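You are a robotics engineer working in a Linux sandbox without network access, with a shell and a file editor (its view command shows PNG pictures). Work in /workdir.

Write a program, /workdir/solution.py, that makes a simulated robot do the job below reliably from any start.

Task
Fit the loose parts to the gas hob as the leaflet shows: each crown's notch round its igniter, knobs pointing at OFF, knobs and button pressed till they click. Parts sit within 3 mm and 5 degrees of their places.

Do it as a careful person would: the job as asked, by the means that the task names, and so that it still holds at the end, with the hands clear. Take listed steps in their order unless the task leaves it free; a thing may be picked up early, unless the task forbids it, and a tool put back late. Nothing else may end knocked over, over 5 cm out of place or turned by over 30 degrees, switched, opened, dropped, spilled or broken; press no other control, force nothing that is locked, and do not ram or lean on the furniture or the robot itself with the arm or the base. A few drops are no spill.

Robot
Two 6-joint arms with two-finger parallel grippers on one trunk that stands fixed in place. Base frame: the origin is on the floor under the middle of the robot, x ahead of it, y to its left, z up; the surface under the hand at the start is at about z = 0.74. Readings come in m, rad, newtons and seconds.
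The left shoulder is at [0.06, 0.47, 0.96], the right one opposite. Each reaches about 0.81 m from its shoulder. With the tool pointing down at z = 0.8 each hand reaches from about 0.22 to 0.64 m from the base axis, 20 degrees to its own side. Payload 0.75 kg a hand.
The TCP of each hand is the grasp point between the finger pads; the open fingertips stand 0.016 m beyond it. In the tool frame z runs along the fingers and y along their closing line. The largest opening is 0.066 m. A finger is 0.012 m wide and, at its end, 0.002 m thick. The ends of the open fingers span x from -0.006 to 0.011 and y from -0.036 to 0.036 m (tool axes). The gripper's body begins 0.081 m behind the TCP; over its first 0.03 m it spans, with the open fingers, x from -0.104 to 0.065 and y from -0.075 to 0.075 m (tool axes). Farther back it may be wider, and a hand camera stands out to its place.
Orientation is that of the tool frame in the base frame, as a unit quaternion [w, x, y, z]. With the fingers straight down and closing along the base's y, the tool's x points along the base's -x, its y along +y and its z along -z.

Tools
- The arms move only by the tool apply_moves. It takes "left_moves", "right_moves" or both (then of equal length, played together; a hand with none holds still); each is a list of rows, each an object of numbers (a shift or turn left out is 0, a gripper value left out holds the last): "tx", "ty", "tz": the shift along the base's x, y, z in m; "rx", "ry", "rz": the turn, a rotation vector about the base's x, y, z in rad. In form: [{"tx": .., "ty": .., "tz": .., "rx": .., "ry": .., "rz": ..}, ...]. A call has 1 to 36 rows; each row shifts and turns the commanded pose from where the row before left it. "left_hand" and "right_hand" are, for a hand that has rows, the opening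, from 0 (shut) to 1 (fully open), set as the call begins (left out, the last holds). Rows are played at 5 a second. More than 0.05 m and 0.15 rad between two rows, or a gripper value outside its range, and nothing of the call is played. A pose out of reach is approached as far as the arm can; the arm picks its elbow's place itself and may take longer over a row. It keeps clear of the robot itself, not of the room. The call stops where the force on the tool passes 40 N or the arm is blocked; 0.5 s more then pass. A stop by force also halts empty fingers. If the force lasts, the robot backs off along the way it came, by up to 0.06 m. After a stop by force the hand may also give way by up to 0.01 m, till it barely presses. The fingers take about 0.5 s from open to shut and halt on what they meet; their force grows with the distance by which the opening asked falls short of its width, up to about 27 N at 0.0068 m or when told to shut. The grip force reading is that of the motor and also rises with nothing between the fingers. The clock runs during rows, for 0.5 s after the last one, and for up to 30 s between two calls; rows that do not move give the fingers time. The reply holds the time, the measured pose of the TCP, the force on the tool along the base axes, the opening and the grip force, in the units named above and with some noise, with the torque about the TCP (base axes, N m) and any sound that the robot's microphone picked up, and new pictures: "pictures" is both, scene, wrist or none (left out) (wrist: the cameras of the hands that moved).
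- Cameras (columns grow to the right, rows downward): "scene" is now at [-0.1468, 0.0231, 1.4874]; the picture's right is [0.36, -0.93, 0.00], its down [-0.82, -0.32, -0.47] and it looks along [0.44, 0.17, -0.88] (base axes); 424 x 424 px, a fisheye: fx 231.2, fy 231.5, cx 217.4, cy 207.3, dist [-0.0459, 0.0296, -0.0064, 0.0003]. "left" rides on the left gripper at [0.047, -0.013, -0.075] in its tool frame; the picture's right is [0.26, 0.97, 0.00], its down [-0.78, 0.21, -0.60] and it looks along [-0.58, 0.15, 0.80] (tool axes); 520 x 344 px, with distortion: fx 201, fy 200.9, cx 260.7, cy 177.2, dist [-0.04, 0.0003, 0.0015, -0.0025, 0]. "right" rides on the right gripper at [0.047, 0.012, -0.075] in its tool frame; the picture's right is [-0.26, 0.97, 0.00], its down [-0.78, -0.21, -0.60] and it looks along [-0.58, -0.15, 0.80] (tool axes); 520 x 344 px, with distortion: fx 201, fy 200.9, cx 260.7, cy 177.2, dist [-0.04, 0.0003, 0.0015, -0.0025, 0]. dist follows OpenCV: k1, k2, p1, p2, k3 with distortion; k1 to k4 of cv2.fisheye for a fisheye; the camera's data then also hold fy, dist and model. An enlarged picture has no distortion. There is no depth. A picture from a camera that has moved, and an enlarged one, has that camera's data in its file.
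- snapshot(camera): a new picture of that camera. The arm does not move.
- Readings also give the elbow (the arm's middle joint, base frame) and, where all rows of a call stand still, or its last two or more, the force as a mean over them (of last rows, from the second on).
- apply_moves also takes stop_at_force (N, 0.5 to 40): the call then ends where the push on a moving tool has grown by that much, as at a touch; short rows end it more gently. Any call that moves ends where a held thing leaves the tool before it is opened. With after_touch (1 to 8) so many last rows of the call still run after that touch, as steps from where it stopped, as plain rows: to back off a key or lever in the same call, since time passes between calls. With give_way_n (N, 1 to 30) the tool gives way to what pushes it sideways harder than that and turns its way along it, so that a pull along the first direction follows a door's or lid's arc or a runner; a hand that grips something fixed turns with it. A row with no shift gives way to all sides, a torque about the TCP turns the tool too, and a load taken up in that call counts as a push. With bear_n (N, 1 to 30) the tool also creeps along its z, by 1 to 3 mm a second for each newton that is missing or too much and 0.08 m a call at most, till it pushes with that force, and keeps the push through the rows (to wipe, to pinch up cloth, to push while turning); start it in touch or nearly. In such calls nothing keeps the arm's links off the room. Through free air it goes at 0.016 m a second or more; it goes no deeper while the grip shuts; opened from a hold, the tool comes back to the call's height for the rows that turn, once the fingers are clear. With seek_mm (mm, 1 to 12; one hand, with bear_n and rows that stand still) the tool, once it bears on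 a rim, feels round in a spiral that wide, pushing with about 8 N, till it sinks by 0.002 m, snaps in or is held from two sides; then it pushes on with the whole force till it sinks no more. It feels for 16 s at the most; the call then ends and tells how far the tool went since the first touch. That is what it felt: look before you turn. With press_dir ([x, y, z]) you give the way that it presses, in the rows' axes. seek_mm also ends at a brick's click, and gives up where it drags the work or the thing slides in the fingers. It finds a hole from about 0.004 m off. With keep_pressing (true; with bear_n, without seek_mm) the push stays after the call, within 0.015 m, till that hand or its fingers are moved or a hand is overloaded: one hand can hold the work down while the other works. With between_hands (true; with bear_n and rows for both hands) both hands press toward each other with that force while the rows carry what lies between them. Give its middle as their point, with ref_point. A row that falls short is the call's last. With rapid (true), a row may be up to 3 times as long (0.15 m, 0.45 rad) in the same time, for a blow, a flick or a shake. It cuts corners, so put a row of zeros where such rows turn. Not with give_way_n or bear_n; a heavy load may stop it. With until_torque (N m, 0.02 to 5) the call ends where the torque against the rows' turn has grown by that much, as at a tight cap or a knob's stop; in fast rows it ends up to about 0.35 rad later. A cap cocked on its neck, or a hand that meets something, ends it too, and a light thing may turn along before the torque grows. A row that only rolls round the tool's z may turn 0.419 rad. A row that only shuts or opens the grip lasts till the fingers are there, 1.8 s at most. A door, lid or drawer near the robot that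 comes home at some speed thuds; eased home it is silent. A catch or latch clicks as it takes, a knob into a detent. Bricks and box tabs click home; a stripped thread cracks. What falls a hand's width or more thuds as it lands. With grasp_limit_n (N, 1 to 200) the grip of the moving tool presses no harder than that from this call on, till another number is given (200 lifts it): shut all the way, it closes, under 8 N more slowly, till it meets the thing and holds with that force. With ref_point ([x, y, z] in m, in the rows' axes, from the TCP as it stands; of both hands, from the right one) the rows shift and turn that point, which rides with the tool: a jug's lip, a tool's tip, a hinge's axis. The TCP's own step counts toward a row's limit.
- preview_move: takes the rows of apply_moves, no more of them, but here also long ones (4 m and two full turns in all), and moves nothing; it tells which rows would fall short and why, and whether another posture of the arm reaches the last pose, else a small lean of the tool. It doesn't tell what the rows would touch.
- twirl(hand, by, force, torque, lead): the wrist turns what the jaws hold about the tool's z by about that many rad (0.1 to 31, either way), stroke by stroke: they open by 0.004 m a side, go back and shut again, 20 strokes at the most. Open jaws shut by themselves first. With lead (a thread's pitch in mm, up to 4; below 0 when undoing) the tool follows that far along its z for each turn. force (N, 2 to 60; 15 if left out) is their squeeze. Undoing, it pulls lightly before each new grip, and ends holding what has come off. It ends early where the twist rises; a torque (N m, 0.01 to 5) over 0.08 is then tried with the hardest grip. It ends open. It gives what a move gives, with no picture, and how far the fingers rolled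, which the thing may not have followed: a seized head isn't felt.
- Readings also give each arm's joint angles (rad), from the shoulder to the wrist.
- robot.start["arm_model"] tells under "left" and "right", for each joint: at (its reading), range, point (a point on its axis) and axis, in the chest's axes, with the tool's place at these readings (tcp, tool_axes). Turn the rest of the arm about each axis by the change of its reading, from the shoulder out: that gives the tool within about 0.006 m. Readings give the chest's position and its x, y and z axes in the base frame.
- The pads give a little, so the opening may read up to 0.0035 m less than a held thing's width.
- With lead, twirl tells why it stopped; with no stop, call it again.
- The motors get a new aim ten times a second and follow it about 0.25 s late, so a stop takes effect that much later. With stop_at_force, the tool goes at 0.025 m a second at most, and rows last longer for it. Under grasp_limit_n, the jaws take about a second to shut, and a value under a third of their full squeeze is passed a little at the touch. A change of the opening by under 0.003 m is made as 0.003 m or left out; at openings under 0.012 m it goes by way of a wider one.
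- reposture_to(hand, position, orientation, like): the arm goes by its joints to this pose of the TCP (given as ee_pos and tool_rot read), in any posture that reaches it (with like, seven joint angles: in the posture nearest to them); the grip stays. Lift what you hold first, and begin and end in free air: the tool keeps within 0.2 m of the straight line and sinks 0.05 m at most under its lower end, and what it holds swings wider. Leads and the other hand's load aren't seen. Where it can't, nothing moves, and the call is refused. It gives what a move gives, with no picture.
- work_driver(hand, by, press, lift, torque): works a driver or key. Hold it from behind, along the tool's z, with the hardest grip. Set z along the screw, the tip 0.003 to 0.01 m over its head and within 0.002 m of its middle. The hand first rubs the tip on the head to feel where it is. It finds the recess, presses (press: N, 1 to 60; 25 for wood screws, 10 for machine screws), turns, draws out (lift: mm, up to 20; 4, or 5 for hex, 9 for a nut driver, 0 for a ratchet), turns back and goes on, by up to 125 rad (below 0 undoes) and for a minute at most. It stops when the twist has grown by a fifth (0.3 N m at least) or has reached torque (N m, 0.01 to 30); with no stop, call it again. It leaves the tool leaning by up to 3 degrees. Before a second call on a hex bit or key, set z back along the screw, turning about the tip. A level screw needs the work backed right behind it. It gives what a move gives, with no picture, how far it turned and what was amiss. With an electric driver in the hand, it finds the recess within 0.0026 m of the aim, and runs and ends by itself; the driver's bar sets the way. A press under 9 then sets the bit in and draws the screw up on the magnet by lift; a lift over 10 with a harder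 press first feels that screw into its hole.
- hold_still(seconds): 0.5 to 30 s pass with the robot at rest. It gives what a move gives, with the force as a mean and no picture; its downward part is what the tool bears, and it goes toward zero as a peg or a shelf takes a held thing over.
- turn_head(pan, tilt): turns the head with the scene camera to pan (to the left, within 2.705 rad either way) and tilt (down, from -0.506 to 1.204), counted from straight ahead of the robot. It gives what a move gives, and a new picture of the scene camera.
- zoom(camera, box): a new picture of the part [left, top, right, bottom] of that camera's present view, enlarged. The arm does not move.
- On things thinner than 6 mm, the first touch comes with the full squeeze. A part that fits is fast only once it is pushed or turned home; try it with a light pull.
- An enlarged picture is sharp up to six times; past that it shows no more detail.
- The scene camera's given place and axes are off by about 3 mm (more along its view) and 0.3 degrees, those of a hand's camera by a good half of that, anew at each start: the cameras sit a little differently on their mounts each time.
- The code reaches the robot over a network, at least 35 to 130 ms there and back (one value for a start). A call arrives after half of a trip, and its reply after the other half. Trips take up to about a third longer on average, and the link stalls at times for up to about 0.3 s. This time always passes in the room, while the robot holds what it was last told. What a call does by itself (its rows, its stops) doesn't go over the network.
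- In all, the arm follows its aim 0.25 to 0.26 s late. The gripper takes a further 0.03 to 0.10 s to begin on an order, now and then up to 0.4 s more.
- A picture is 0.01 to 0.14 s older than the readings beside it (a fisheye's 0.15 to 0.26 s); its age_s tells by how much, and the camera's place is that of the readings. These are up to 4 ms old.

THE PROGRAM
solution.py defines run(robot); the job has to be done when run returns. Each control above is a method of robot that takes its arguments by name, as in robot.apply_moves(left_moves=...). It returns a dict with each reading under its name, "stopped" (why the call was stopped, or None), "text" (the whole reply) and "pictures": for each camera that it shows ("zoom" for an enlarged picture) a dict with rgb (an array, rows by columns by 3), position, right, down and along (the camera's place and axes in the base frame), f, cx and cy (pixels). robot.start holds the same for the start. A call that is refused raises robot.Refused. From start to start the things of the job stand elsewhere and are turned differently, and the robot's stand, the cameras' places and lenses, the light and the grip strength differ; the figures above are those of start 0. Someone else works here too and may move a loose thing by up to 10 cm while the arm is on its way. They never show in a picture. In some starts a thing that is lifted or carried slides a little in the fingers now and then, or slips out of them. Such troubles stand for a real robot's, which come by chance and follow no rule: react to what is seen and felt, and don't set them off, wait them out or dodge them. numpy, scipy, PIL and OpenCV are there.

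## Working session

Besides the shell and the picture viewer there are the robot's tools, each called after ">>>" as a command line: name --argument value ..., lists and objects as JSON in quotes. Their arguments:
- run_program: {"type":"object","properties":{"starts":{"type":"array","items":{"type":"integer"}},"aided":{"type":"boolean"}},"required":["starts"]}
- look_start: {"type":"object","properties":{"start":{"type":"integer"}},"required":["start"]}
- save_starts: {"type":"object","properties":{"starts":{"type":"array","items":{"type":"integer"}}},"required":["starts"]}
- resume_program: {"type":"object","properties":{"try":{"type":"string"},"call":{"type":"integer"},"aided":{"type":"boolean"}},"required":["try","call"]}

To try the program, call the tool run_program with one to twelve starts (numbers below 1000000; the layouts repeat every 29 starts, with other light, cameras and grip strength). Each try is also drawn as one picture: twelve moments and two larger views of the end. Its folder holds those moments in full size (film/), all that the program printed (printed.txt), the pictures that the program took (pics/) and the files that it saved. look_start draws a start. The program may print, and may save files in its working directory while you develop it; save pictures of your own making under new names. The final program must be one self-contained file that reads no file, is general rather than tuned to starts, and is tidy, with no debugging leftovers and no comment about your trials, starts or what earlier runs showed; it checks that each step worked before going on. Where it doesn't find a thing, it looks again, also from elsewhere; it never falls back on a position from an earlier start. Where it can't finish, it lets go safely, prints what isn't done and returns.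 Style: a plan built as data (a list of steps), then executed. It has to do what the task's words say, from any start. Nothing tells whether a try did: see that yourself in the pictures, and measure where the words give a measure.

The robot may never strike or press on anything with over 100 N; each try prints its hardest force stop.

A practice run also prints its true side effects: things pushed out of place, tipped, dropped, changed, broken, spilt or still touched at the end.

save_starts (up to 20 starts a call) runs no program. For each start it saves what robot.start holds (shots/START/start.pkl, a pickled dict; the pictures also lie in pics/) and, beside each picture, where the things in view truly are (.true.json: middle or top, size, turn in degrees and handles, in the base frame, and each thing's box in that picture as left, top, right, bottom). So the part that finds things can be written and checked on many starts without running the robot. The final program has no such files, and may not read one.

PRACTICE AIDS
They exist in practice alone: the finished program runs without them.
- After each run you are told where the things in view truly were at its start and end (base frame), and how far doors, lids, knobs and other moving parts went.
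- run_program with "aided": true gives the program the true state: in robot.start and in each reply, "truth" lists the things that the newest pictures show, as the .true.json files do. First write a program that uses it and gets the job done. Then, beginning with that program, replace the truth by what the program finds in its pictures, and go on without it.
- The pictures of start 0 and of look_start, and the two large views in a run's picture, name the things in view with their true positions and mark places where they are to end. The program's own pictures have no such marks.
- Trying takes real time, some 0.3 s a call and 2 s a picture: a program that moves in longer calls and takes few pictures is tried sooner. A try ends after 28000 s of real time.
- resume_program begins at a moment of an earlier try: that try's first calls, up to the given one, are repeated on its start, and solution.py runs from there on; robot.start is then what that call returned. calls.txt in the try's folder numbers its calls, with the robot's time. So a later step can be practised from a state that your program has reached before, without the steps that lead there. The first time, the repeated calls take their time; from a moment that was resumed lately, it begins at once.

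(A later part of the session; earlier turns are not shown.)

```bash
cd /workdir; cat src/f_hob* src/g_parts*
```

```text
# ---------------------------------------------------------------- the hob
# Its frame lies in the middle of the plate's top, with x toward the back.

TABLE = 0.74
HOB_HEIGHT = 45.5 * MM
HOB_HALF = np.array([184.6, 239.6]) * MM
BASE_HEIGHT = 7.4 * MM
SOCKET_SPAN = 49.5 * MM


@dataclass(frozen=True, eq=False)
class Burner:
    name: str
    size: str
    centre: np.ndarray
    outer: float
    bore: float
    igniter: float


BURNERS = [
    Burner("rear left", "medium", mm(88, 145, 0), *mm(39.5, 20.7, 33)),
    Burner("front", "small", mm(-88, 60, 0), *mm(32.6, 13.8, 26)),
    Burner("rear right", "medium", mm(88, -135, 0), *mm(39.5, 20.7, 33)),
]
SPINDLES = {"left": mm(-138, -85, 0), "middle": mm(-138, -140, 0), "right": mm(-138, -195, 0)}
SPARK_STEM = mm(-55, -195, 0)


def hob_shape():
    shape = Shape()
    for burner in BURNERS:
        centre = burner.centre
        shape.circle(centre + mm(0, 0, 6.9), burner.outer, ANY, 0.5, facing=FAR)
        shape.circle(centre + mm(0, 0, 5.4), burner.bore, DARK, facing=NEAR, step=2 * MM)
        shape.circle(centre + mm(0, 0, -0.7), burner.bore + 0.2 * MM, DARK, step=2 * MM)
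        shape.ring(centre, BASE_HEIGHT, burner.outer, burner.bore)
        shape.ring(centre + [-burner.igniter, 0, BASE_HEIGHT], *mm(16, 3))
        for side in itertools.product((1, -1), (1, -1), (0,)):
            socket = centre + SOCKET_SPAN * np.array(side)
            shape.circle(socket + mm(0, 0, 3.2), 9.3 * MM, DARK, facing=FAR)
            shape.circle(socket, 9.15 * MM, DARK, facing=NEAR)
    for centre in [*SPINDLES.values(), SPARK_STEM]:
        shape.circle(centre + mm(0, 0, 2.2), 10.8 * MM, DARK, facing=FAR, step=2 * MM)
        shape.circle(centre, 10.95 * MM, DARK, facing=NEAR, step=2 * MM)
        shape.ring(centre, *mm(20, 4))
    for centre in SPINDLES.values():
        shape.circle(centre + mm(24, 0, 0), 2 * MM, DARK, 0.5)
    corners = np.c_[HOB_HALF * [[1, 1], [-1, 1], [-1, -1], [1, -1]], np.full(4, -1.8 * MM)]
    for start, end in zip(corners, np.roll(corners, -1, axis=0)):
        outward = unit(np.cross(end - start, UP))
        shape.line(start, end, outward, ANY, 0.5, facing=-outward, step=8 * MM)
    return shape


def hob_posts():
    """What stands up from the plate: x, y, radius and height."""
    posts = [np.r_[centre[:2], mm(4, 15)] for centre in [*SPINDLES.values(), SPARK_STEM]]
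    for burner in BURNERS:
        posts.append(np.r_[burner.centre[:2], burner.outer, BASE_HEIGHT])
        posts.append(np.r_[burner.centre[:2] - [burner.igniter, 0], mm(4, 25)])
    return posts


HOB_SHAPE = hob_shape()


# -------------------------------------------------------------- the parts
# A part's frame lies in the middle of its foot; x points to its notch, its pointer or one of its bars.

# How well a picture has to match a part that is expected there, and one that lies in an unlikely way.
TRACKED, CERTAIN = 0.42, 0.62


class Kind:
    """What is known of a kind of part. Lengths are given in mm."""

    period = 0.0          # the turn after which it looks the same; 0 for a round part
    pitch = 2 * np.pi     # the turn after which it looks the same but for its mark
    clear_mark = 0.4      # how clearly its mark has to show to be trusted
    clearer_mark = 0.0    # how much more clearly, if that goes against a known turn
    least_mark = 1.0      # and how much of it
    clicks = False
    headings = [0.0]      # the turns in which it is searched for

    def __init__(self, name, radius, height, level, width, hold):
        self.name = name
        self.proper, self.toppled = self, []      # the same part as it should stand, and as it shouldn't
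        self.radius, self.height, self.level, self.width, self.hold = mm(radius, height, level, width, hold)
        self.approach, self.release = np.minimum(self.width + mm(20, 12), WIDEST)
        # The outline is the same all round. The mark tells the turn; gaps are edges that the mark leaves out.
        self.outline, self.mark, self.gaps, self.trim = Shape(), Shape(), Shape(), Shape()
        self.underside = Shape()
        self.plan = self.outline
        self.blocks = [drum(radius, 0, height)]
        self.posts = [np.r_[0, 0, self.radius, self.height]]

    @cached_property
    def shape(self):
        shape = Shape()
        for edges in (self.outline, self.mark, self.trim):
            shape.include(edges, np.eye(4))
        return shape

    @cached_property
    def grasps(self):
        """Tool poses in the part's frame, by their turn about the part and by their tilt."""
        tools = [pose(hold - rotation @ PAD, rotation) for hold, rotation in self.holds()]
        return np.array([[pose(rotation=about_z(yaw)) @ tool for tool in tools] for yaw in self.turns()])

    def holds(self):
        return [(self.hold * UP, tool_rotation(0, tilt)) for tilt in TILTS]

    def turns(self):
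        return np.arange(24) * 15 * DEG

    def span(self, grasp):
        """Its width between the fingers."""
        return self.width

    def colour(self, picture, place, radius):
        """The colour on a circle at the height of the part's top."""
        pixels = picture.pixels(carry(place, drum(radius / MM, self.height / MM, self.height / MM)))
        seen = picture.sample(pixels[None])[0][picture.shows(pixels)]
        return np.median(seen, axis=0) if len(seen) else np.full(3, np.nan)

    def stands_out(self, picture, place):
        """The colour of the part's top less that of what lies round it."""
        return self.colour(picture, place, 0.6 * self.radius) - self.colour(picture, place, 1.2 * self.radius + 4 * MM)

    def shows_bore(self, picture, place):
        return (self.colour(picture, place, MM) - self.colour(picture, place, 6.5 * MM))[0] < -0.3

    def fit(self, picture, expected, covariance, keep=0, turn_known=False):
        """The part's fit, and whether it bears out the turn; if it doesn't, the part keeps the expected one."""
        fit = fit_shape([picture], self.shape if turn_known else self.outline, expected, covariance, keep)
        if not self.period:
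            return fit, True
        change = heading(inverse(expected) @ fit.place)
        fit.place = turned(fit.place, wrap(change, self.pitch) - change)
        place, mark = self.turn_by_mark(picture, fit.place, turn_known)
        if mark < self.clear_mark:
            return fit, False
        expected = turned(expected, heading(inverse(expected) @ place))
        fits = [refine([picture], self.shape, turned(place, angle), expected, covariance, (5, 3, 2, 1.5))
                for angle in (0, -2.5 * DEG, 2.5 * DEG)]
        return max(fits, key=lambda fit: fit.count), True

    def turn_by_mark(self, picture, place, turn_known):
        """The part at this place in the camera's frame, turned to where its mark shows best; and how clearly."""
        eye = inverse(place)[:3, 3]
        marks = np.vstack([self.mark.rows, self.gaps.rows])
        weights = np.r_[self.mark.rows[:, 13], -self.gaps.rows[:, 13]]
        yaws = np.arange(-self.period / 2, self.period / 2, 1.5 * DEG)
        turns = turn(yaws[:, None] * UP).transpose(0, 2, 1)
        points, outward, facing = (marks[:, k:k + 3] @ turns for k in (0, 6, 9))
        inner, outer = (picture.pixels(carry(place, points + step * outward)) for step in mm(-1.3, 1.3))
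        seen = (picture.shows(inner) & picture.shows(outer) & (np.sum(facing * (eye - points), axis=-1) >= 0)
                & ~self.outline.hides(points.reshape(-1, 3), eye, 1.0 * MM).reshape(points.shape[:2]))
        clear = np.tanh(contrast(picture.sample(outer) - picture.sample(inner), marks[:, 12]) / 0.2)
        marking = 1.0 * (weights > 0)
        scores = (clear * seen) @ weights / np.maximum(seen @ marking, self.least_mark * marking.sum())
        scores -= self.clearer_mark * turn_known * (np.abs(yaws) > 9 * DEG)
        best = np.argmax(ndimage.uniform_filter1d(scores, 3, mode="wrap"))
        return turned(place, yaws[best]), scores[best]

    def is_there(self, picture, fit):
        """Whether a fit shows such a part where one is expected."""
        return fit.matched > TRACKED

    def looks_right(self, picture, fit, marked):
        """Whether a fit at a place where nothing was known shows such a part."""
        return fit.matched > 0.5 and marked


class Disc(Kind):
    """A flat part over a spigot."""

    sunk = 0.0            # how far below an upturned one a right one stands that shows the same rim

    def is_there(self, picture, fit):
        return fit.matched > TRACKED and not self.toppled[0].shows_spigot(picture, fit.place @ pose(self.sunk * UP))


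class Crown(Disc):
    period, pitch = 2 * np.pi, 15 * DEG
    clear_mark, clearer_mark = 0.45, 0.2
    NOTCH = 11.1 * DEG

    def __init__(self, size, body):
        super().__init__(f"{size} crown", body + 7.5, 23, 22.5, 2 * body, 21.5)
        for radius, z, weight, facing in [(body - 1, 23, 1, (0, 0)), (body - 0.3, 22.4, 0.5, (1, 0.3)),
                                          (body - 11.1, 23, 1, (0, 0)), (body - 12.3, 21.7, 0.5, (-1, 0.3)),
                                          (body + 7.5, 9.1, 1, (0, 0)), (body + 7.5, 7.1, 0.3, (1, -0.3))]:
            self.outline.circle(mm(0, 0, z), radius * MM, ANY, weight, facing, step=2 * MM)
        self.outline.ring(mm(0, 0, 7), *mm(15, body - 0.5, body - 12.5))
        self.gaps.circle(mm(0, 0, 9.1), self.radius, ANY, 0.3, arc=(-0.7 * self.NOTCH, 0.7 * self.NOTCH))
        port, wall = Shape(), (1, 0, -0.3)
        for side, z in ((1, 21.9), (-1, 17.1)):
            axes = about_z(side * self.NOTCH)
            self.mark.line(axes @ mm(body + 1, 0, 11.5), axes @ mm(body + 6.5, 0, 9.4), -side * axes[:, 1], step=0.7 * MM)
            port.line(mm(body, 0.9 * side, 17.6), mm(body, 0.9 * side, 21.4), [0, side, 0], DARK, 0.5, wall)
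            port.line(mm(body, -0.6, z), mm(body, 0.6, z), side * UP, DARK, 0.2, wall)
        for angle in np.arange(24) * self.pitch:
            self.trim.include(port, pose(rotation=about_z(angle)))
        self.blocks = [drum(body + 7.5, 7, 9), drum(body, 7, 23), drum(body - 9, 0, 7)]
        self.posts = [mm(0, 0, body + 7.5, 10), mm(0, 0, body, 23)]
        for radius, z, facing in [(body - 9, 0, (0, 0)), (body - 12.3, 0, (0, 0)), (body - 9, 7, NEAR),
                                  (body + 7.5, 7, (0, 0)), (body + 7.5, 9, NEAR)]:
            self.underside.circle(mm(0, 0, z), radius * MM, facing=facing, step=2 * MM)
        self.toppled = [Upturned(self, body - 9, 23, 2 * (body - 9), 26)]

    def looks_right(self, picture, fit, marked):
        return fit.matched > 0.55


class Cap(Disc):
    sunk = 4 * MM

    def __init__(self, size, radius):
        super().__init__(f"{size} cap", radius, 12, 10, 2 * radius, 10.5)
        self.outline.circle(mm(0, 0, 12), self.radius - 3 * MM, ANY, 0.6, step=2 * MM)
        self.outline.circle(mm(0, 0, 10), self.radius, facing=(1, 1.2), step=2 * MM)
        self.outline.circle(mm(0, 0, 6), self.radius, ANY, 0.5, NEAR, step=2 * MM)
        self.blocks = [drum(radius, 6, 12), drum(radius - 15, 0, 6)]
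        for size, z, facing in [(radius - 15, 0, (0, 0)), (radius - 15, 6, NEAR), (radius, 6, (0, 0)), (radius, 10, NEAR)]:
            self.underside.circle(mm(0, 0, z), size * MM, facing=facing, step=2 * MM)
        self.toppled = [Upturned(self, radius - 15, 6, 2 * radius, 10)]

    def looks_right(self, picture, fit, marked):
        brighter, warmer, _ = self.stands_out(picture, fit.place)
        return fit.matched > 0.5 and (brighter < -0.3 or (brighter < 0 and warmer < -0.1))


class Support(Kind):
    period = np.pi / 2
    least_mark = 0.25

    def __init__(self):
        super().__init__("pan support", 74.5, 46, 13, 6, 43.5)
        for radius, shade, top, bottom in ((71.5, DARK, FAR, NEAR), (65.7, LIGHT, NEAR, FAR)):
            self.outline.circle(mm(0, 0, 16.1), radius * MM, shade, facing=top)
            self.outline.circle(mm(0, 0, 9.4), radius * MM, shade, facing=bottom)
        bar = Shape()
        for start, end, outward in [((24, 2.7), (68, 2.7), (0, 1, 0)), ((24, -2.7), (68, -2.7), (0, -1, 0)),
                                    ((22, -1.5), (22, 1.5), (-1, 0, 0))]:
            bar.line(mm(*start, 45.5), mm(*end, 45.5), outward, DARK, facing=-np.array(outward), step=2 * MM)
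            bar.line(mm(*start, 37.3), mm(*end, 37.3), outward, DARK, facing=outward, step=2 * MM)
        self.blocks, self.posts = [], []
        for angle in self.turns():
            place = pose(rotation=about_z(angle))
            self.mark.include(bar, place)
            self.blocks += [carry(place, box((22, 74), (-3, 3), (37, 46))), carry(place, box((63, 74), (-4, 4), (0, 46)))]
            self.posts += [np.r_[about_z(angle)[:2, 0] * r, mm(4, 46)] for r in mm(*range(25, 75, 5))]
        for angle in np.arange(16) * np.pi / 8:
            self.blocks.append(box((64.5, 71.5), (-14, 14), (9, 16)) @ about_z(angle).T)
        self.posts += [np.r_[about_z(angle)[:2, 0] * 68.5 * MM, mm(4, 16)] for angle in np.arange(72) * 5 * DEG]

    def holds(self):
        return [([along, 0, self.hold], tool_rotation(yaw, tilt))
                for along in mm(30, 54) for yaw in (0, np.pi) for tilt in TILTS]

    def turns(self):
        return np.arange(4) * np.pi / 2


class PushFit(Kind):
    """A small part with a bore in its foot. Its profile gives radius and height of foot, seam, shoulder and top."""

    clicks = True

    def __init__(self, name, profile):
        (radius, _), *_, (_, level), (_, height) = profile
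        super().__init__(name, radius, height, level, 2 * radius, 12)
        self.profile = profile
        self.blocks = [np.vstack([drum(radius, z, z) for radius, z in profile])]
        foot, seam, shoulder, _ = profile
        for (radius, z), facing in [(foot, NEAR), (foot, (0, -1)), (seam, NEAR), (shoulder, NEAR), (shoulder, (0, 1))]:
            self.underside.circle(mm(0, 0, z), radius * MM, ANY, 0.5, facing, step=MM)
        self.underside.circle(mm(0, 0, 1.5), 3 * MM, DARK, facing=(0, -1))
        on_side = OnSide(self)
        self.toppled = [OnHead(self, on_side), on_side]

    def is_there(self, picture, fit):
        return fit.matched > TRACKED and not self.shows_bore(picture, fit.place)


class Knob(PushFit):
    period = 2 * np.pi
    clear_mark = 0.7

    def __init__(self):
        super().__init__("knob", [(18, 0), (18, 12.6), (16.5, 22.9), (15, 24)])
        for (radius, z), weight, facing in zip(self.profile, (0.7, 0.4, 1, 0.7), (NEAR, (1, 0.15), (1, 1), (0, 0))):
            self.outline.circle(mm(0, 0, z), radius * MM, ANY, weight, facing, step=1.5 * MM)
        for side in (1, -1):
            self.mark.line(mm(4.5, side * 1.63, 24.5), mm(13.5, side * 1.63, 24.5), [0, side, 0], LIGHT, step=0.7 * MM)
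        self.mark.line(mm(2.9, -1, 24.5), mm(2.9, 1, 24.5), [-1, 0, 0], LIGHT)

    @staticmethod
    def has_colour(difference):
        return difference[0] < -0.15 or difference[1] < -0.15


class Button(PushFit):
    def __init__(self):
        super().__init__("spark button", [(9, 0), (9, 8.9), (9, 14.9), (8, 16)])
        for radius, z, weight, facing in [(9, 0, 1, NEAR), (9, 14.9, 1, (1, 1)), (8, 16, 0.7, (0, 0))]:
            self.outline.circle(mm(0, 0, z), radius * MM, ANY, weight, facing, step=MM)

    @staticmethod
    def has_colour(difference):
        return difference[2] > 0.12

    def is_there(self, picture, fit):
        return super().is_there(picture, fit) and self.stands_out(picture, fit.place)[2] > 0.035

    def looks_right(self, picture, fit, marked):
        return fit.matched > 0.3 and self.has_colour(self.stands_out(picture, fit.place))


class Toppled(Kind):
    """A part that has fallen over about y. Tipped back as far as a hand can, it drops into its next stance."""

    tipping = np.ptp(TILTS)
    headroom = 0.0        # how high its middle has to be at the least when it is tipped

    def __init__(self, proper, next_stance, fall, radius, height, level, width, hold):
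        super().__init__(f"toppled {proper.name}", radius, height, level, width, hold)
        self.proper, self.next_stance = proper, next_stance
        lie = self.resting(fall)
        self.tipped = self.resting(fall - self.tipping, self.headroom) @ inverse(lie)
        self.blocks = [carry(lie, block) for block in proper.blocks]
        self.outline.include(proper.underside, lie)

    def resting(self, fall, headroom=0.0):
        """The place of the proper part with its middle over the origin, fallen by this much and touching the floor."""
        place = pose(rotation=about_y(fall)) @ pose(-self.proper.height / 2 * UP)
        return shifted(place, max(-carry(place, np.vstack(self.proper.blocks))[:, 2].min(), headroom) * UP)

    def looks_right(self, picture, fit, marked):
        return self.is_there(picture, fit)


class Upturned(Toppled):
    """A disc on its top. It can't stand on its side, so it is taken at a steeper slant and tipped past that."""

    tipping, headroom = 110 * DEG, 38 * MM

    def __init__(self, proper, spigot, level, width, hold):
        super().__init__(proper, proper, np.pi, proper.radius / MM, proper.height / MM, level, width, hold)
        self.release = WIDEST
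        self.spigot = Shape()
        self.spigot.circle(self.height * UP, spigot * MM, step=1.5 * MM)

    def holds(self):
        return [(self.hold * UP, tool_rotation(0, tilt * DEG)) for tilt in (-46, -43, -40, -20, 0, 24, 47)]

    def shows_spigot(self, picture, place):
        place = fit_shape([picture], self.outline, place, spread(2 * MM, 2 * DEG)).place
        return refine([picture], self.spigot, place, place, spread(0.7 * MM, DEG), (6, 4, 3, 2)).matched > TRACKED

    def is_there(self, picture, fit):
        return fit.matched > TRACKED and self.shows_spigot(picture, fit.place)

    def looks_right(self, picture, fit, marked):
        return fit.matched > 0.55


class OnHead(Toppled):
    def __init__(self, proper, next_stance):
        radius, height = proper.radius / MM, proper.height / MM
        super().__init__(proper, next_stance, np.pi, radius, height, height, 2 * radius, height - 5)

    def is_there(self, picture, fit):
        return (fit.matched > TRACKED and self.shows_bore(picture, fit.place)
                and self.proper.has_colour(self.stands_out(picture, fit.place)))


class OnSide(Toppled):
    period = 2 * np.pi
    headings = np.arange(18) * 10 * DEG

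    def __init__(self, proper):
        radius, half = proper.radius / MM, proper.height / MM / 2
        super().__init__(proper, proper, np.pi / 2, np.hypot(radius, half), 2 * radius, radius, 2 * radius, radius + 2)
        self.plan = Shape()
        for side in (1, -1):
            corners = [mm(z - half, side * across, radius) for across, z in proper.profile[:-1]]
            for start, end in zip(corners, corners[1:]):
                self.plan.line(start, end, [0, side, 0], step=MM)
        self.outline.include(self.plan, np.eye(4))
        for side in (1, -1):
            self.plan.line(mm(side * half, 2 - radius, radius), mm(side * half, radius - 2, radius), [side, 0, 0], step=MM)

    def holds(self):
        """Across it, for tipping it up; or by its ends, for getting it away from something."""
        across = [([11 * MM - self.proper.height / 2, 0, self.hold], yaw) for yaw in (0, np.pi)]
        ends = [([0, -side * 0.6 * self.level, self.hold], side * np.pi / 2) for side in (1, -1)]
        return [(hold, tool_rotation(yaw, tilt)) for hold, yaw in across + ends for tilt in TILTS]

    def span(self, grasp):
        return self.proper.height if abs(grasp[0, 1]) > 0.5 else self.width

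    def turns(self):
        return np.zeros(1)

    def fit(self, picture, expected, covariance, keep=0, turn_known=False):
        fits = [fit_shape([picture], self.outline, turned(expected, angle), covariance, keep)
                for angle in np.arange(1 if turn_known else 4) * np.pi / 2]
        return max(fits, key=lambda fit: fit.matched), True

    def is_there(self, picture, fit):
        middle = fit.place @ pose(-self.level * UP)
        difference = self.colour(picture, middle, 0.4 * self.level) - self.colour(picture, middle, 1.2 * self.radius)
        return fit.matched > 0.5 and self.proper.has_colour(difference)


CROWNS = {"small": Crown("small", 22), "medium": Crown("medium", 29)}
CAPS = {"small": Cap("small", 24), "medium": Cap("medium", 31)}
SUPPORT, KNOB, BUTTON = Support(), Knob(), Button()
CAP_RISE = 15 * MM        # from a crown's foot to that of its cap


@dataclass(eq=False)
class Part:
    kind: Kind
    place: np.ndarray
    turn_known: bool
    step: object = None       # the step that it is meant for
    given_up: bool = False    # no hand can get at it

    @property
    def top(self):
        return carry(self.place, self.kind.height * UP)

    @property
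    def surroundings(self):
        return carry(self.place, drum(self.kind.radius / MM + 12, 0, self.kind.height / MM))


def fit_under_cap(picture, kind, seat, cap_kind, cap):
    """The fit of a crown of which only the flange shows; its seat and its cap are given in the camera's frame."""
    picture.cover(cap_kind.blocks, cap)
    expected = pose(cap[:3, 3] - CAP_RISE * seat[:3, 2], seat[:3, :3])
    axes = both_axes(seat[:3, :3])
    covariance = axes @ spread(1.1 * MM, 0.5 * DEG, 8 * DEG, 1.5 * MM) @ axes.T
    place = fit_shape([picture], kind.outline, expected, covariance, 8).place
    place = turned(place, -heading(inverse(expected) @ place))
    fits = [refine([picture], kind.shape, turned(place, angle), expected, covariance, (4, 3, 2, 1.5))
            for angle in np.arange(-7.5, 8, 1.5) * DEG]
    return max(fits, key=lambda fit: fit.count)


def spot(picture, kind, floor, reach, doubt, keep=0):
    """What looks like a part of this kind round the origin of a floor: (how well it matches, the part)."""
    sightings = []
    cell = max(1.2 * MM, kind.radius / 35)
    for score, place in search(picture, kind.plan, kind.level, floor, reach, kind.headings, cell)[:8]:
        expected, covariance = picture.expect(place, doubt)
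        whole = len(kind.outline.seen_from(inverse(expected)[:3, 3]))
        if score > 0.3 and len(visible_edges(picture, kind.outline, expected)) > 0.6 * whole:
            fit, marked = kind.fit(picture, expected, covariance, keep)
            if kind.looks_right(picture, fit, marked):
                sightings.append((fit.matched, Part(kind, picture.camera @ fit.place, not kind.period)))
    return sightings
```

```bash
cd /workdir; cat dev/hook.py; cat dev/x_camp.py; cat dev/x_flip.py; cat dev/camp.py; ls runs | tail -30
```

```text
# ---- debug hooks (never part of the final program)
import pickle, time, functools, traceback
np.set_printoptions(precision=4, suppress=True, linewidth=200)
_log = open('log.txt', 'w'); _st = dict(n=0, calls=0, pic=0, t0=time.time(), job=None, depth=0, truth=[], thob=None)
def LOG(*a): print('%4d' % _st['calls'], ' ' * _st['depth'], *a, file=_log, flush=True)
def md(g): return '[' + ' '.join('%.1f' % v for v in np.asarray(g) * [1e3, 1e3, 1e3, 57.3, 57.3, 57.3][:len(g)]) + ']'
def _dump(p):
    d = {k: v for k, v in p.__dict__.items() if k not in ('rgb', '_blurred', 'hidden')}; d['hidden'] = np.packbits(p.hidden); return d
def _wrap(owner, name, after=None, before=None):
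    f = getattr(owner, name) if not isinstance(owner, dict) else owner.get(name)
    if f is None: return
    def g(*a, **k):
        pre = before(*a, **k) if before else None
        _st['depth'] += 1
        try: r = f(*a, **k)
        except Trouble:
            _st['insettle'] = _st['inpart'] = _st['inspot'] = False; raise
        finally: _st['depth'] -= 1
        if after: after(r, pre, *a, **k)
        return r
    if isinstance(owner, dict): owner[name] = g
    else: setattr(owner, name, g)
def _note_truth(r):
    t = r.get('truth')
    if t is None: return
    if isinstance(t, dict): t = t.get('things', [x for v in t.values() if isinstance(v, list) for x in v])
    _st['truth'] = t
    for x in t:
        if x['name'] == 'gas hob' and _st['thob'] is None: _st['thob'] = np.array(x['centre'])
def _call(r, pre, self, name, **k):
    _st['calls'] += 1
    if _st['calls'] > _st.get('limit', 1500): raise RuntimeError('call limit')
    if r.get('stopped'): LOG('STOPPED', name, r['stopped'])
    for line in r.get('text', '').split('\n'):
        if any(w in line.lower() for w in ('heard', 'short')): LOG('TEXT', line[:220])
    if name in ('zoom', 'snapshot', 'turn_head'): _note_truth(r)
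_wrap(Link, 'call', _call)
_TN = {'small crown': ('small burner crown', -90), 'medium crown': ('medium burner crown', -90), 'small cap': ('small burner cap', 0), 'medium cap': ('medium burner cap', 0), 'pan support': ('pan support', 45), 'knob': ('hob knob', 90), 'spark button': ('spark button cap', 0)}
def _vs(job, part):
    """believed middle (hob frame, z absolute) and its error against the truth"""
    rel = inverse(job.room.hob) @ part.place; mid = carry(rel, part.kind.height / 2 * UP); mid[2] += job.room.hob[2, 3]
    s = 'at %s yaw %.1f tilt %.1f' % (md(mid), heading(rel) / DEG, lean(rel) / DEG)
    name, off = _TN[part.kind.proper.name]; s = type(part.kind).__name__ + ' ' + s if part.kind.proper is not part.kind else s
    T = [t for t in _st['truth'] if t['name'] == name]
    if not T or _st['thob'] is None: return s
    P = [np.array(t['centre']) - _st['thob'] * [1, 1, 0] for t in T]; k = np.argmin(norm(np.array(P) - mid)); t = T[k]
    dy = wrap(heading(rel) - (t['yaw'] + off) * DEG, part.kind.period) / DEG if part.kind.period else 0
    return s + ' TRUE %s yaw %.0f tilt %.0f ERR %s %.1f' % (md(P[k]), wrap((t['yaw'] + off) * DEG) / DEG, t['tilt'], md(mid - P[k]), dy)
def _pic(r, pre, self, camera, box=None):
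    r.number = _st['calls']; r.name = camera if box is None else 'zoom'
_wrap(Link, 'picture', _pic)
_fits = open('fits.pkl', 'wb')
def _sname(shape):
    if shape is HOB_SHAPE: return 'hob'
    for k in KINDS + [t for k in KINDS for t in k.toppled]:
        if shape is k.shape or shape is k.outline: return k.name + ('' if k.proper is k else ' ' + type(k).__name__)
    return 'other'
def _rec(pics, shape, fit, e, c, note=''):
    if not hasattr(pics[0], 'number'): return
    pickle.dump(dict(pics=[_dump(p) for p in pics], shape=_sname(shape), rows=shape.rows if _sname(shape) == 'other' else None, solids=shape.solids, place=fit.place, e=e, c=c, matched=fit.matched, count=fit.count, note=note, call=_st['calls'], truth=_st['truth']), _fits); _fits.flush()
    R = np.kron(np.eye(2), pics[0].camera[:3, :3])
    LOG('fit', pics[0].number, _sname(shape), 'm%.2f n%.0f' % (fit.matched, fit.count), md(R @ gap(e, fit.place)), note)
def _fs(r, pre, pics, shape, e, c, *a, **k):
    if not _st.get('inpart'): _rec(pics, shape, r, e, c)
_wrap(globals(), 'fit_shape', _fs)
_wrap(globals(), 'fit_under_cap', lambda r, pre, pic, kind, *a: _rec([pic], kind.shape, r, r.place, np.eye(6), 'capped'))
_wrap(Kind, 'turn_by_mark', lambda r, *a: _st.update(mark=r[1]))
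def _fp0(*a, **k): _st['inpart'] = True; _st['mark'] = 0
def _fp(r, pre, kind, pic, e, c, *a, **k):
    _st['inpart'] = False
    if not _st.get('inspot') or kind.looks_right(pic, *r): _rec([pic], kind.shape, r[0], e, c, 'mark %.2f' % _st['mark'] + ' spot' * bool(_st.get('inspot')))
_wrap(Kind, 'fit', _fp, _fp0); _wrap(OnSide, 'fit', _fp, _fp0)
_wrap(globals(), 'spot', lambda *a, **k: _st.update(inspot=False), lambda *a, **k: _st.update(inspot=True))
def _mv(r, pre, self, tool, *a, **k):
    LOG('settle' if isinstance(r, bool) else 'line', r if isinstance(r, bool) else '', md(gap(tool, self.tool)), 'F', self.wrench[:3].round(0), 'n', _st['calls'] - pre) if (isinstance(r, bool) or not _st.get('insettle')) else None
    if isinstance(r, bool): _st['insettle'] = False
def _se0(*a, **k): _st['insettle'] = True; return _st['calls']
_wrap(Arm, 'settle', _mv, _se0); _wrap(Arm, 'line', _mv, lambda *a, **k: _st['calls'])
_wrap(Arm, 'grip', lambda r, pre, self, o, **k: LOG('grip %.1f -> %.1f' % (o * 1e3, self.opening * 1e3), md(gap(pre, self.tool))), lambda self, *a, **k: self.tool)
_wrap(Arm, 'push', lambda r, pre, self, p, f: LOG('push', f, md(gap(pre, self.tool)), self.wrench[:3].round(0)), lambda self, *a, **k: self.tool)
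_wrap(Arm, 'feel_for_hole', lambda r, pre, self, *a: LOG('SEEK', md(gap(pre, self.tool)), self.wrench[:3].round(0)), lambda self, *a, **k: self.tool)
def _rel(job, p): return md(np.r_[(inverse(job.room.hob) @ p)[:3, 3], turn_of(p[:3, :3])])
_wrap(Job, 'cross', lambda r, pre, self, arm, goal, *a, **k: LOG('cross', arm.name, goal[:3, 3].round(3), 'miss', md(gap(goal, arm.tool))))
def _leg(self, leg, *a):
    t = leg.part.place @ leg.grasp
    LOG('LEG', leg.arm.name, leg.part.kind.name, 'from', _rel(self, leg.part.place), 'to', _rel(self, leg.goal), 'final' if leg.final else 'relay', 'cost %.1f tilt %.0f' % (leg.cost, np.arccos(min(1, -t[2, 2])) / DEG), 'q', leg.arm.joints_for(t)[0].round(2))
_wrap(Job, 'approach', None, _leg)
_wrap(Job, 'do', lambda r, pre, self, step: LOG('END', step.name, step in self.done, '%.0fs' % (time.time() - _st['t0'])), lambda self, step: LOG('STEP', step.name))
def _prep(r, pre, self):
    LOG('HOB', self.room.hob[:3, 3], '%.2f' % (heading(self.room.hob) / DEG), _st['thob'], 'leaflet', _rel(self, self.room.leaflet), [(a.errors[:9].round(3), round(a.mount_matched, 2)) for a in self.arms])
    for p in self.room.parts: LOG('part', p.kind.name, _rel(self, p.place), p.turn_known)
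_wrap(Job, 'survey', _prep, lambda self: _note_truth(self.link.robot.start))
def _in0(*a, **k): _st['insettle'] = True
def _steer(r, pre, self, point, target, **k):
    _st['insettle'] = False
    LOG('steer', md(carry(self.tool, point) - target), 'dz %.1f' % (1e3 * (target[2] - pre)), 'F', self.wrench[:3].round(0))
_wrap(Arm, 'steer', _steer, lambda self, point, *a, **k: (_in0(), carry(self.tool, point)[2])[1])
_wrap(Job, 'measure', lambda r, pre, self, arm, part, *a, **k: LOG('MEASURE', part.kind.name, r, part.turn_known, _vs(self, part)))
_wrap(Job, 'measure_held', lambda r, pre, self: LOG('HELD', self.held.part.kind.name, 'slid', md(gap(pre, self.held.grip)), _vs(self, self.held.part)), lambda self: self.held.grip)
_wrap(Job, 'insert', lambda r, pre, self, step, goal: LOG('INSERTED', step.name, r, md(gap(goal, self.held.part.place))))
_wrap(Job, 'remedy', lambda r, pre, self, step, part: LOG('CHECK', step.name, ('ok' if not r else 'press' if r == self.press_home else 'REMEDY'), md(np.r_[step.offset(self.room, part)[0], step.offset(self.room, part)[1:]]), _vs(self, part).partition('TRUE')[2]))
for _n in ('twist', 'press_home', 'put_aside', 'find', 'uncover'): _wrap(Job, _n, None, lambda *a, _n=_n, **k: LOG('ACT', _n))
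_wrap(Job, 'adopt', lambda r, pre, self, s, **k: LOG('ADOPT', len(s), 'sightings ->', [(p.kind.name, _rel(self, p.place)) for p in self.room.parts if p not in pre] if not k else len(self.room.parts)), lambda self, *a, **k: list(self.room.parts))
_scans = open('scans.pkl', 'wb')
def _scan(self, pic, centre):
    pickle.dump(dict(pic=_dump(pic), centre=centre, hob=self.room.hob, leaflet=self.room.leaflet, missing=[k.name for k in self.missing()], parts=[(_sname(p.kind.shape), p.place) for p in self.room.parts], truth=_st['truth'], thob=_st['thob'], lost=self.lost_at), _scans); _scans.flush()
_wrap(Job, 'scan', None, _scan)
_Tr = Trouble.__init__
def _tr(self, *a): _Tr(self, *a); LOG('TROUBLE', *a)
Trouble.__init__ = _tr
_run = run
def run(robot):
    try: _run(robot)
    except Exception: LOG('CRASH', traceback.format_exc()); raise
    LOG('FINISHED %.0fs' % (time.time() - _st['t0']), 'clock', robot.hold_still(seconds=0.5)['clock'])


_st['limit'] = 3000
_follow = Arm.follow
_zones = {}
def _zone(job, tool):
    p = (inverse(job.room.hob) @ tool @ job.held.grip)[:2, 3]
    d = np.max(np.abs(p) - HOB_HALF); r = job.held.part.kind.radius
    return 'table' if d > r + 0.005 else 'plate' if d < -0.012 else 'edge'
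def _dropping(self, tools, *a, **k):
    job = _st['job']
    if job and job.held and job.held.arm is self and _st.get('crossing') and len(tools) > 4 and job.held.part.kind.proper is job.held.part.kind and not _st.get('aside'):
        rng = _st['rng']; part = job.held.part
        left = _zones.setdefault(part.step, [z for z, p in _st.get('zones', (('table', 0.3), ('edge', 0.9), ('plate', 0.7))) if rng.random() < p])
        fine = [(i, nudged(tools[i], gap(tools[i], tools[i + 1]) * s)) for i in range(len(tools) - 2) for s in (0.1, 0.3, 0.5, 0.7, 0.9)]
        for zone in list(left):
            spots = [f for f in fine if _zone(job, f[1]) == zone]
            if spots:
                left.remove(zone)
                n, tool = spots[rng.integers(len(spots))]
                r = _follow(self, [*tools[:n + 1], tool])
                if r['stopped']: return r
                LOG('DROPPING', zone, part.kind.name, _rel(job, self.tool @ job.held.grip))
                _st['dropped'] = (part.kind, [p for p in job.room.parts if p is not part and p.kind.proper is part.kind])
                _follow(self, tools[n + 1:n + 3], opening=min(WIDEST, part.kind.width + 0.012))
                raise Trouble('the part slipped out of the fingers')
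    return _follow(self, tools, *a, **k)
Arm.follow = _dropping
def _landed(r, pre, self, camera, box=None):
    if _st.get('dropped') and _st['thob'] is not None:
        kind, others = _st['dropped']
        for t in _st['truth']:
            if t['name'] == _TN[kind.name][0] and all(norm(np.array(t['centre']) - carry(p.place, p.kind.height / 2 * UP)) > 0.02 for p in others):
                LOG('LANDED', kind.name, md(np.array(t['centre']) - _st['thob'] * [1, 1, 0] - [0, 0, TABLE]), 'tilt %.0f' % t['tilt']); _st['dropped'] = None; break
_wrap(Link, 'picture', _landed)
_wrap(Job, 'put_aside', lambda *a: _st.update(aside=False), lambda *a: _st.update(aside=True))
_cross = Job.cross
def _crossing(self, *a, **k):
    _st['job'] = self; _st['crossing'] = True
    if 'rng' not in _st: _st['rng'] = np.random.default_rng(int(abs(self.link.robot.start['left_ee_pos'][0] * 1e4 + self.link.robot.start['right_ee_pos'][1] * 1e6)))
    try: return _cross(self, *a, **k)
    finally: _st['crossing'] = False
Job.cross = _crossing
_searches = Job.searches
Job.searches = lambda self: itertools.islice(_searches(self), 7 if self.lost_at is not None else 99)
TRIES = 9
PLAN = [Step(s.name, s.kind, s.seat, s.depth, s.entry, s.play, None) if 0 else s for s in STEPS]
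def _work(self, plan):
    for step in plan:
        _st['aside'] = False
        self.do(step); self.undone.clear()
Job.work = _work
_ct = choose_tipping
def choose_tipping(arms, room, part):
    if isinstance(part.kind, Upturned): raise Trouble('no flips in this test')
    return _ct(arms, room, part)
_do = Job.do
def _do2(self, step):
    if step in CAP_STEPS and step.after not in [d.name for d in self.done]: return
    _do(self, step)
Job.do = _do2


import copy
def _run(robot):
    job = Job(robot); job.survey(); room = job.room
    for step in CROWN_STEPS[:2] + CAP_STEPS[:2]:
        try:
            part = job.part_for(step); kind = part.kind; up = kind.toppled[0]
            job.examine(part)
            fake = copy.copy(kind); fake.proper = fake.next_stance = up; fake.release = WIDEST
            fake.tipped = shifted(up.resting(-110 * DEG), 32 * MM * UP)
            part.kind = fake; leg = choose_tipping(job.arms, room, part); part.kind = kind
            job.take(leg); job.lift()
            job.travel(leg.arm, job.over(leg.goal, 30 * MM)); job.line_up(leg, 12 * MM)
            leg.arm.lower(job.held.grip[:3, 3], leg.goal[:3, 3]); job.let_go(leg.arm, WIDEST)
            part.place = leg.result.place; LOG('DROPPING by flip')
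            job.lose(part)
        except Trouble as e:
            pass
        job.do(step)
    job.withdraw()
import sys, glob, re, collections, numpy as np
HALF = np.array([184.6, 239.6])
rows = []
for f in sorted(glob.glob(f'/workdir/runs/{sys.argv[1]}*/log.txt')):
    cur = None
    for l in open(f):
        m = re.match(r'\s*(\d+)\s+DROPPING (\w+) (.*) \[(.*)\]', l)
        if m: cur = dict(run=f.split('/')[-2], call=int(m[1]), zone=m[2], kind=m[3], at=np.array(m[4].split(), float), land=None, adopt=None); rows.append(cur); continue
        if not cur: continue
        m = re.match(r'\s*(\d+)\s+LANDED .* \[(.*)\] tilt (\d+)', l)
        if m: cur['land'] = np.array(m[2].split(), float); cur['tilt'] = int(m[3])
        m = re.match(r"\s*(\d+)\s+ADOPT \d+ sightings -> \[\('(.*?)', '\[(.*?)\]", l)
        if m and not cur['adopt']: cur['adopt'] = (m[2], np.array(m[3].split(), float), int(m[1]))
        if ' END ' in l: cur = None
S = collections.defaultdict(collections.Counter)
for r in rows:
    k = r['kind'].split()[-1]
    if r['land'] is None: o = 'unseen'
    else:
        t = r['tilt']; d = np.max(np.abs(r['land'][:2]) - HALF)
        o = 'flat' if t < 6 else 'lean' if t < 75 else 'side' if t < 115 else 'over'
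        if k in ('knob', 'button') and r['land'][2] < 30 and d < 22: o += '@edge'
        if k in ('knob', 'button') and r['land'][0] < -215: o += '@front'
    ok = r['adopt'] is not None and r['land'] is not None and np.linalg.norm(r['adopt'][1][:2] - r['land'][:2]) < 25 and (('toppled' in r['adopt'][0]) == (r['tilt'] > 75))
    S[k, r['zone']][o + ('' if ok else '!')] += 1
    if len(sys.argv) > 2 and not ok: print(r['run'], r['call'], r['zone'], r['kind'], r['at'][:3].round(), '->', r['land'], r.get('tilt'), r['adopt'] and (r['adopt'][0], r['adopt'][1].round().tolist()))
for k in sorted(S): print(k, dict(S[k]))
021_start40
021_start42
021_start46
021_start51
022_start30
022_start32
022_start33
022_start52
022_start53
022_start54
023_start58
023_start59
023_start60
023_start61
023_start62
023_start63
023_start64
023_start65
023_start66
023_start67
024_start1
024_start2
025_start0
025_start1
025_start2
025_start3
025_start4
025_start5
025_start6
025_start7
```

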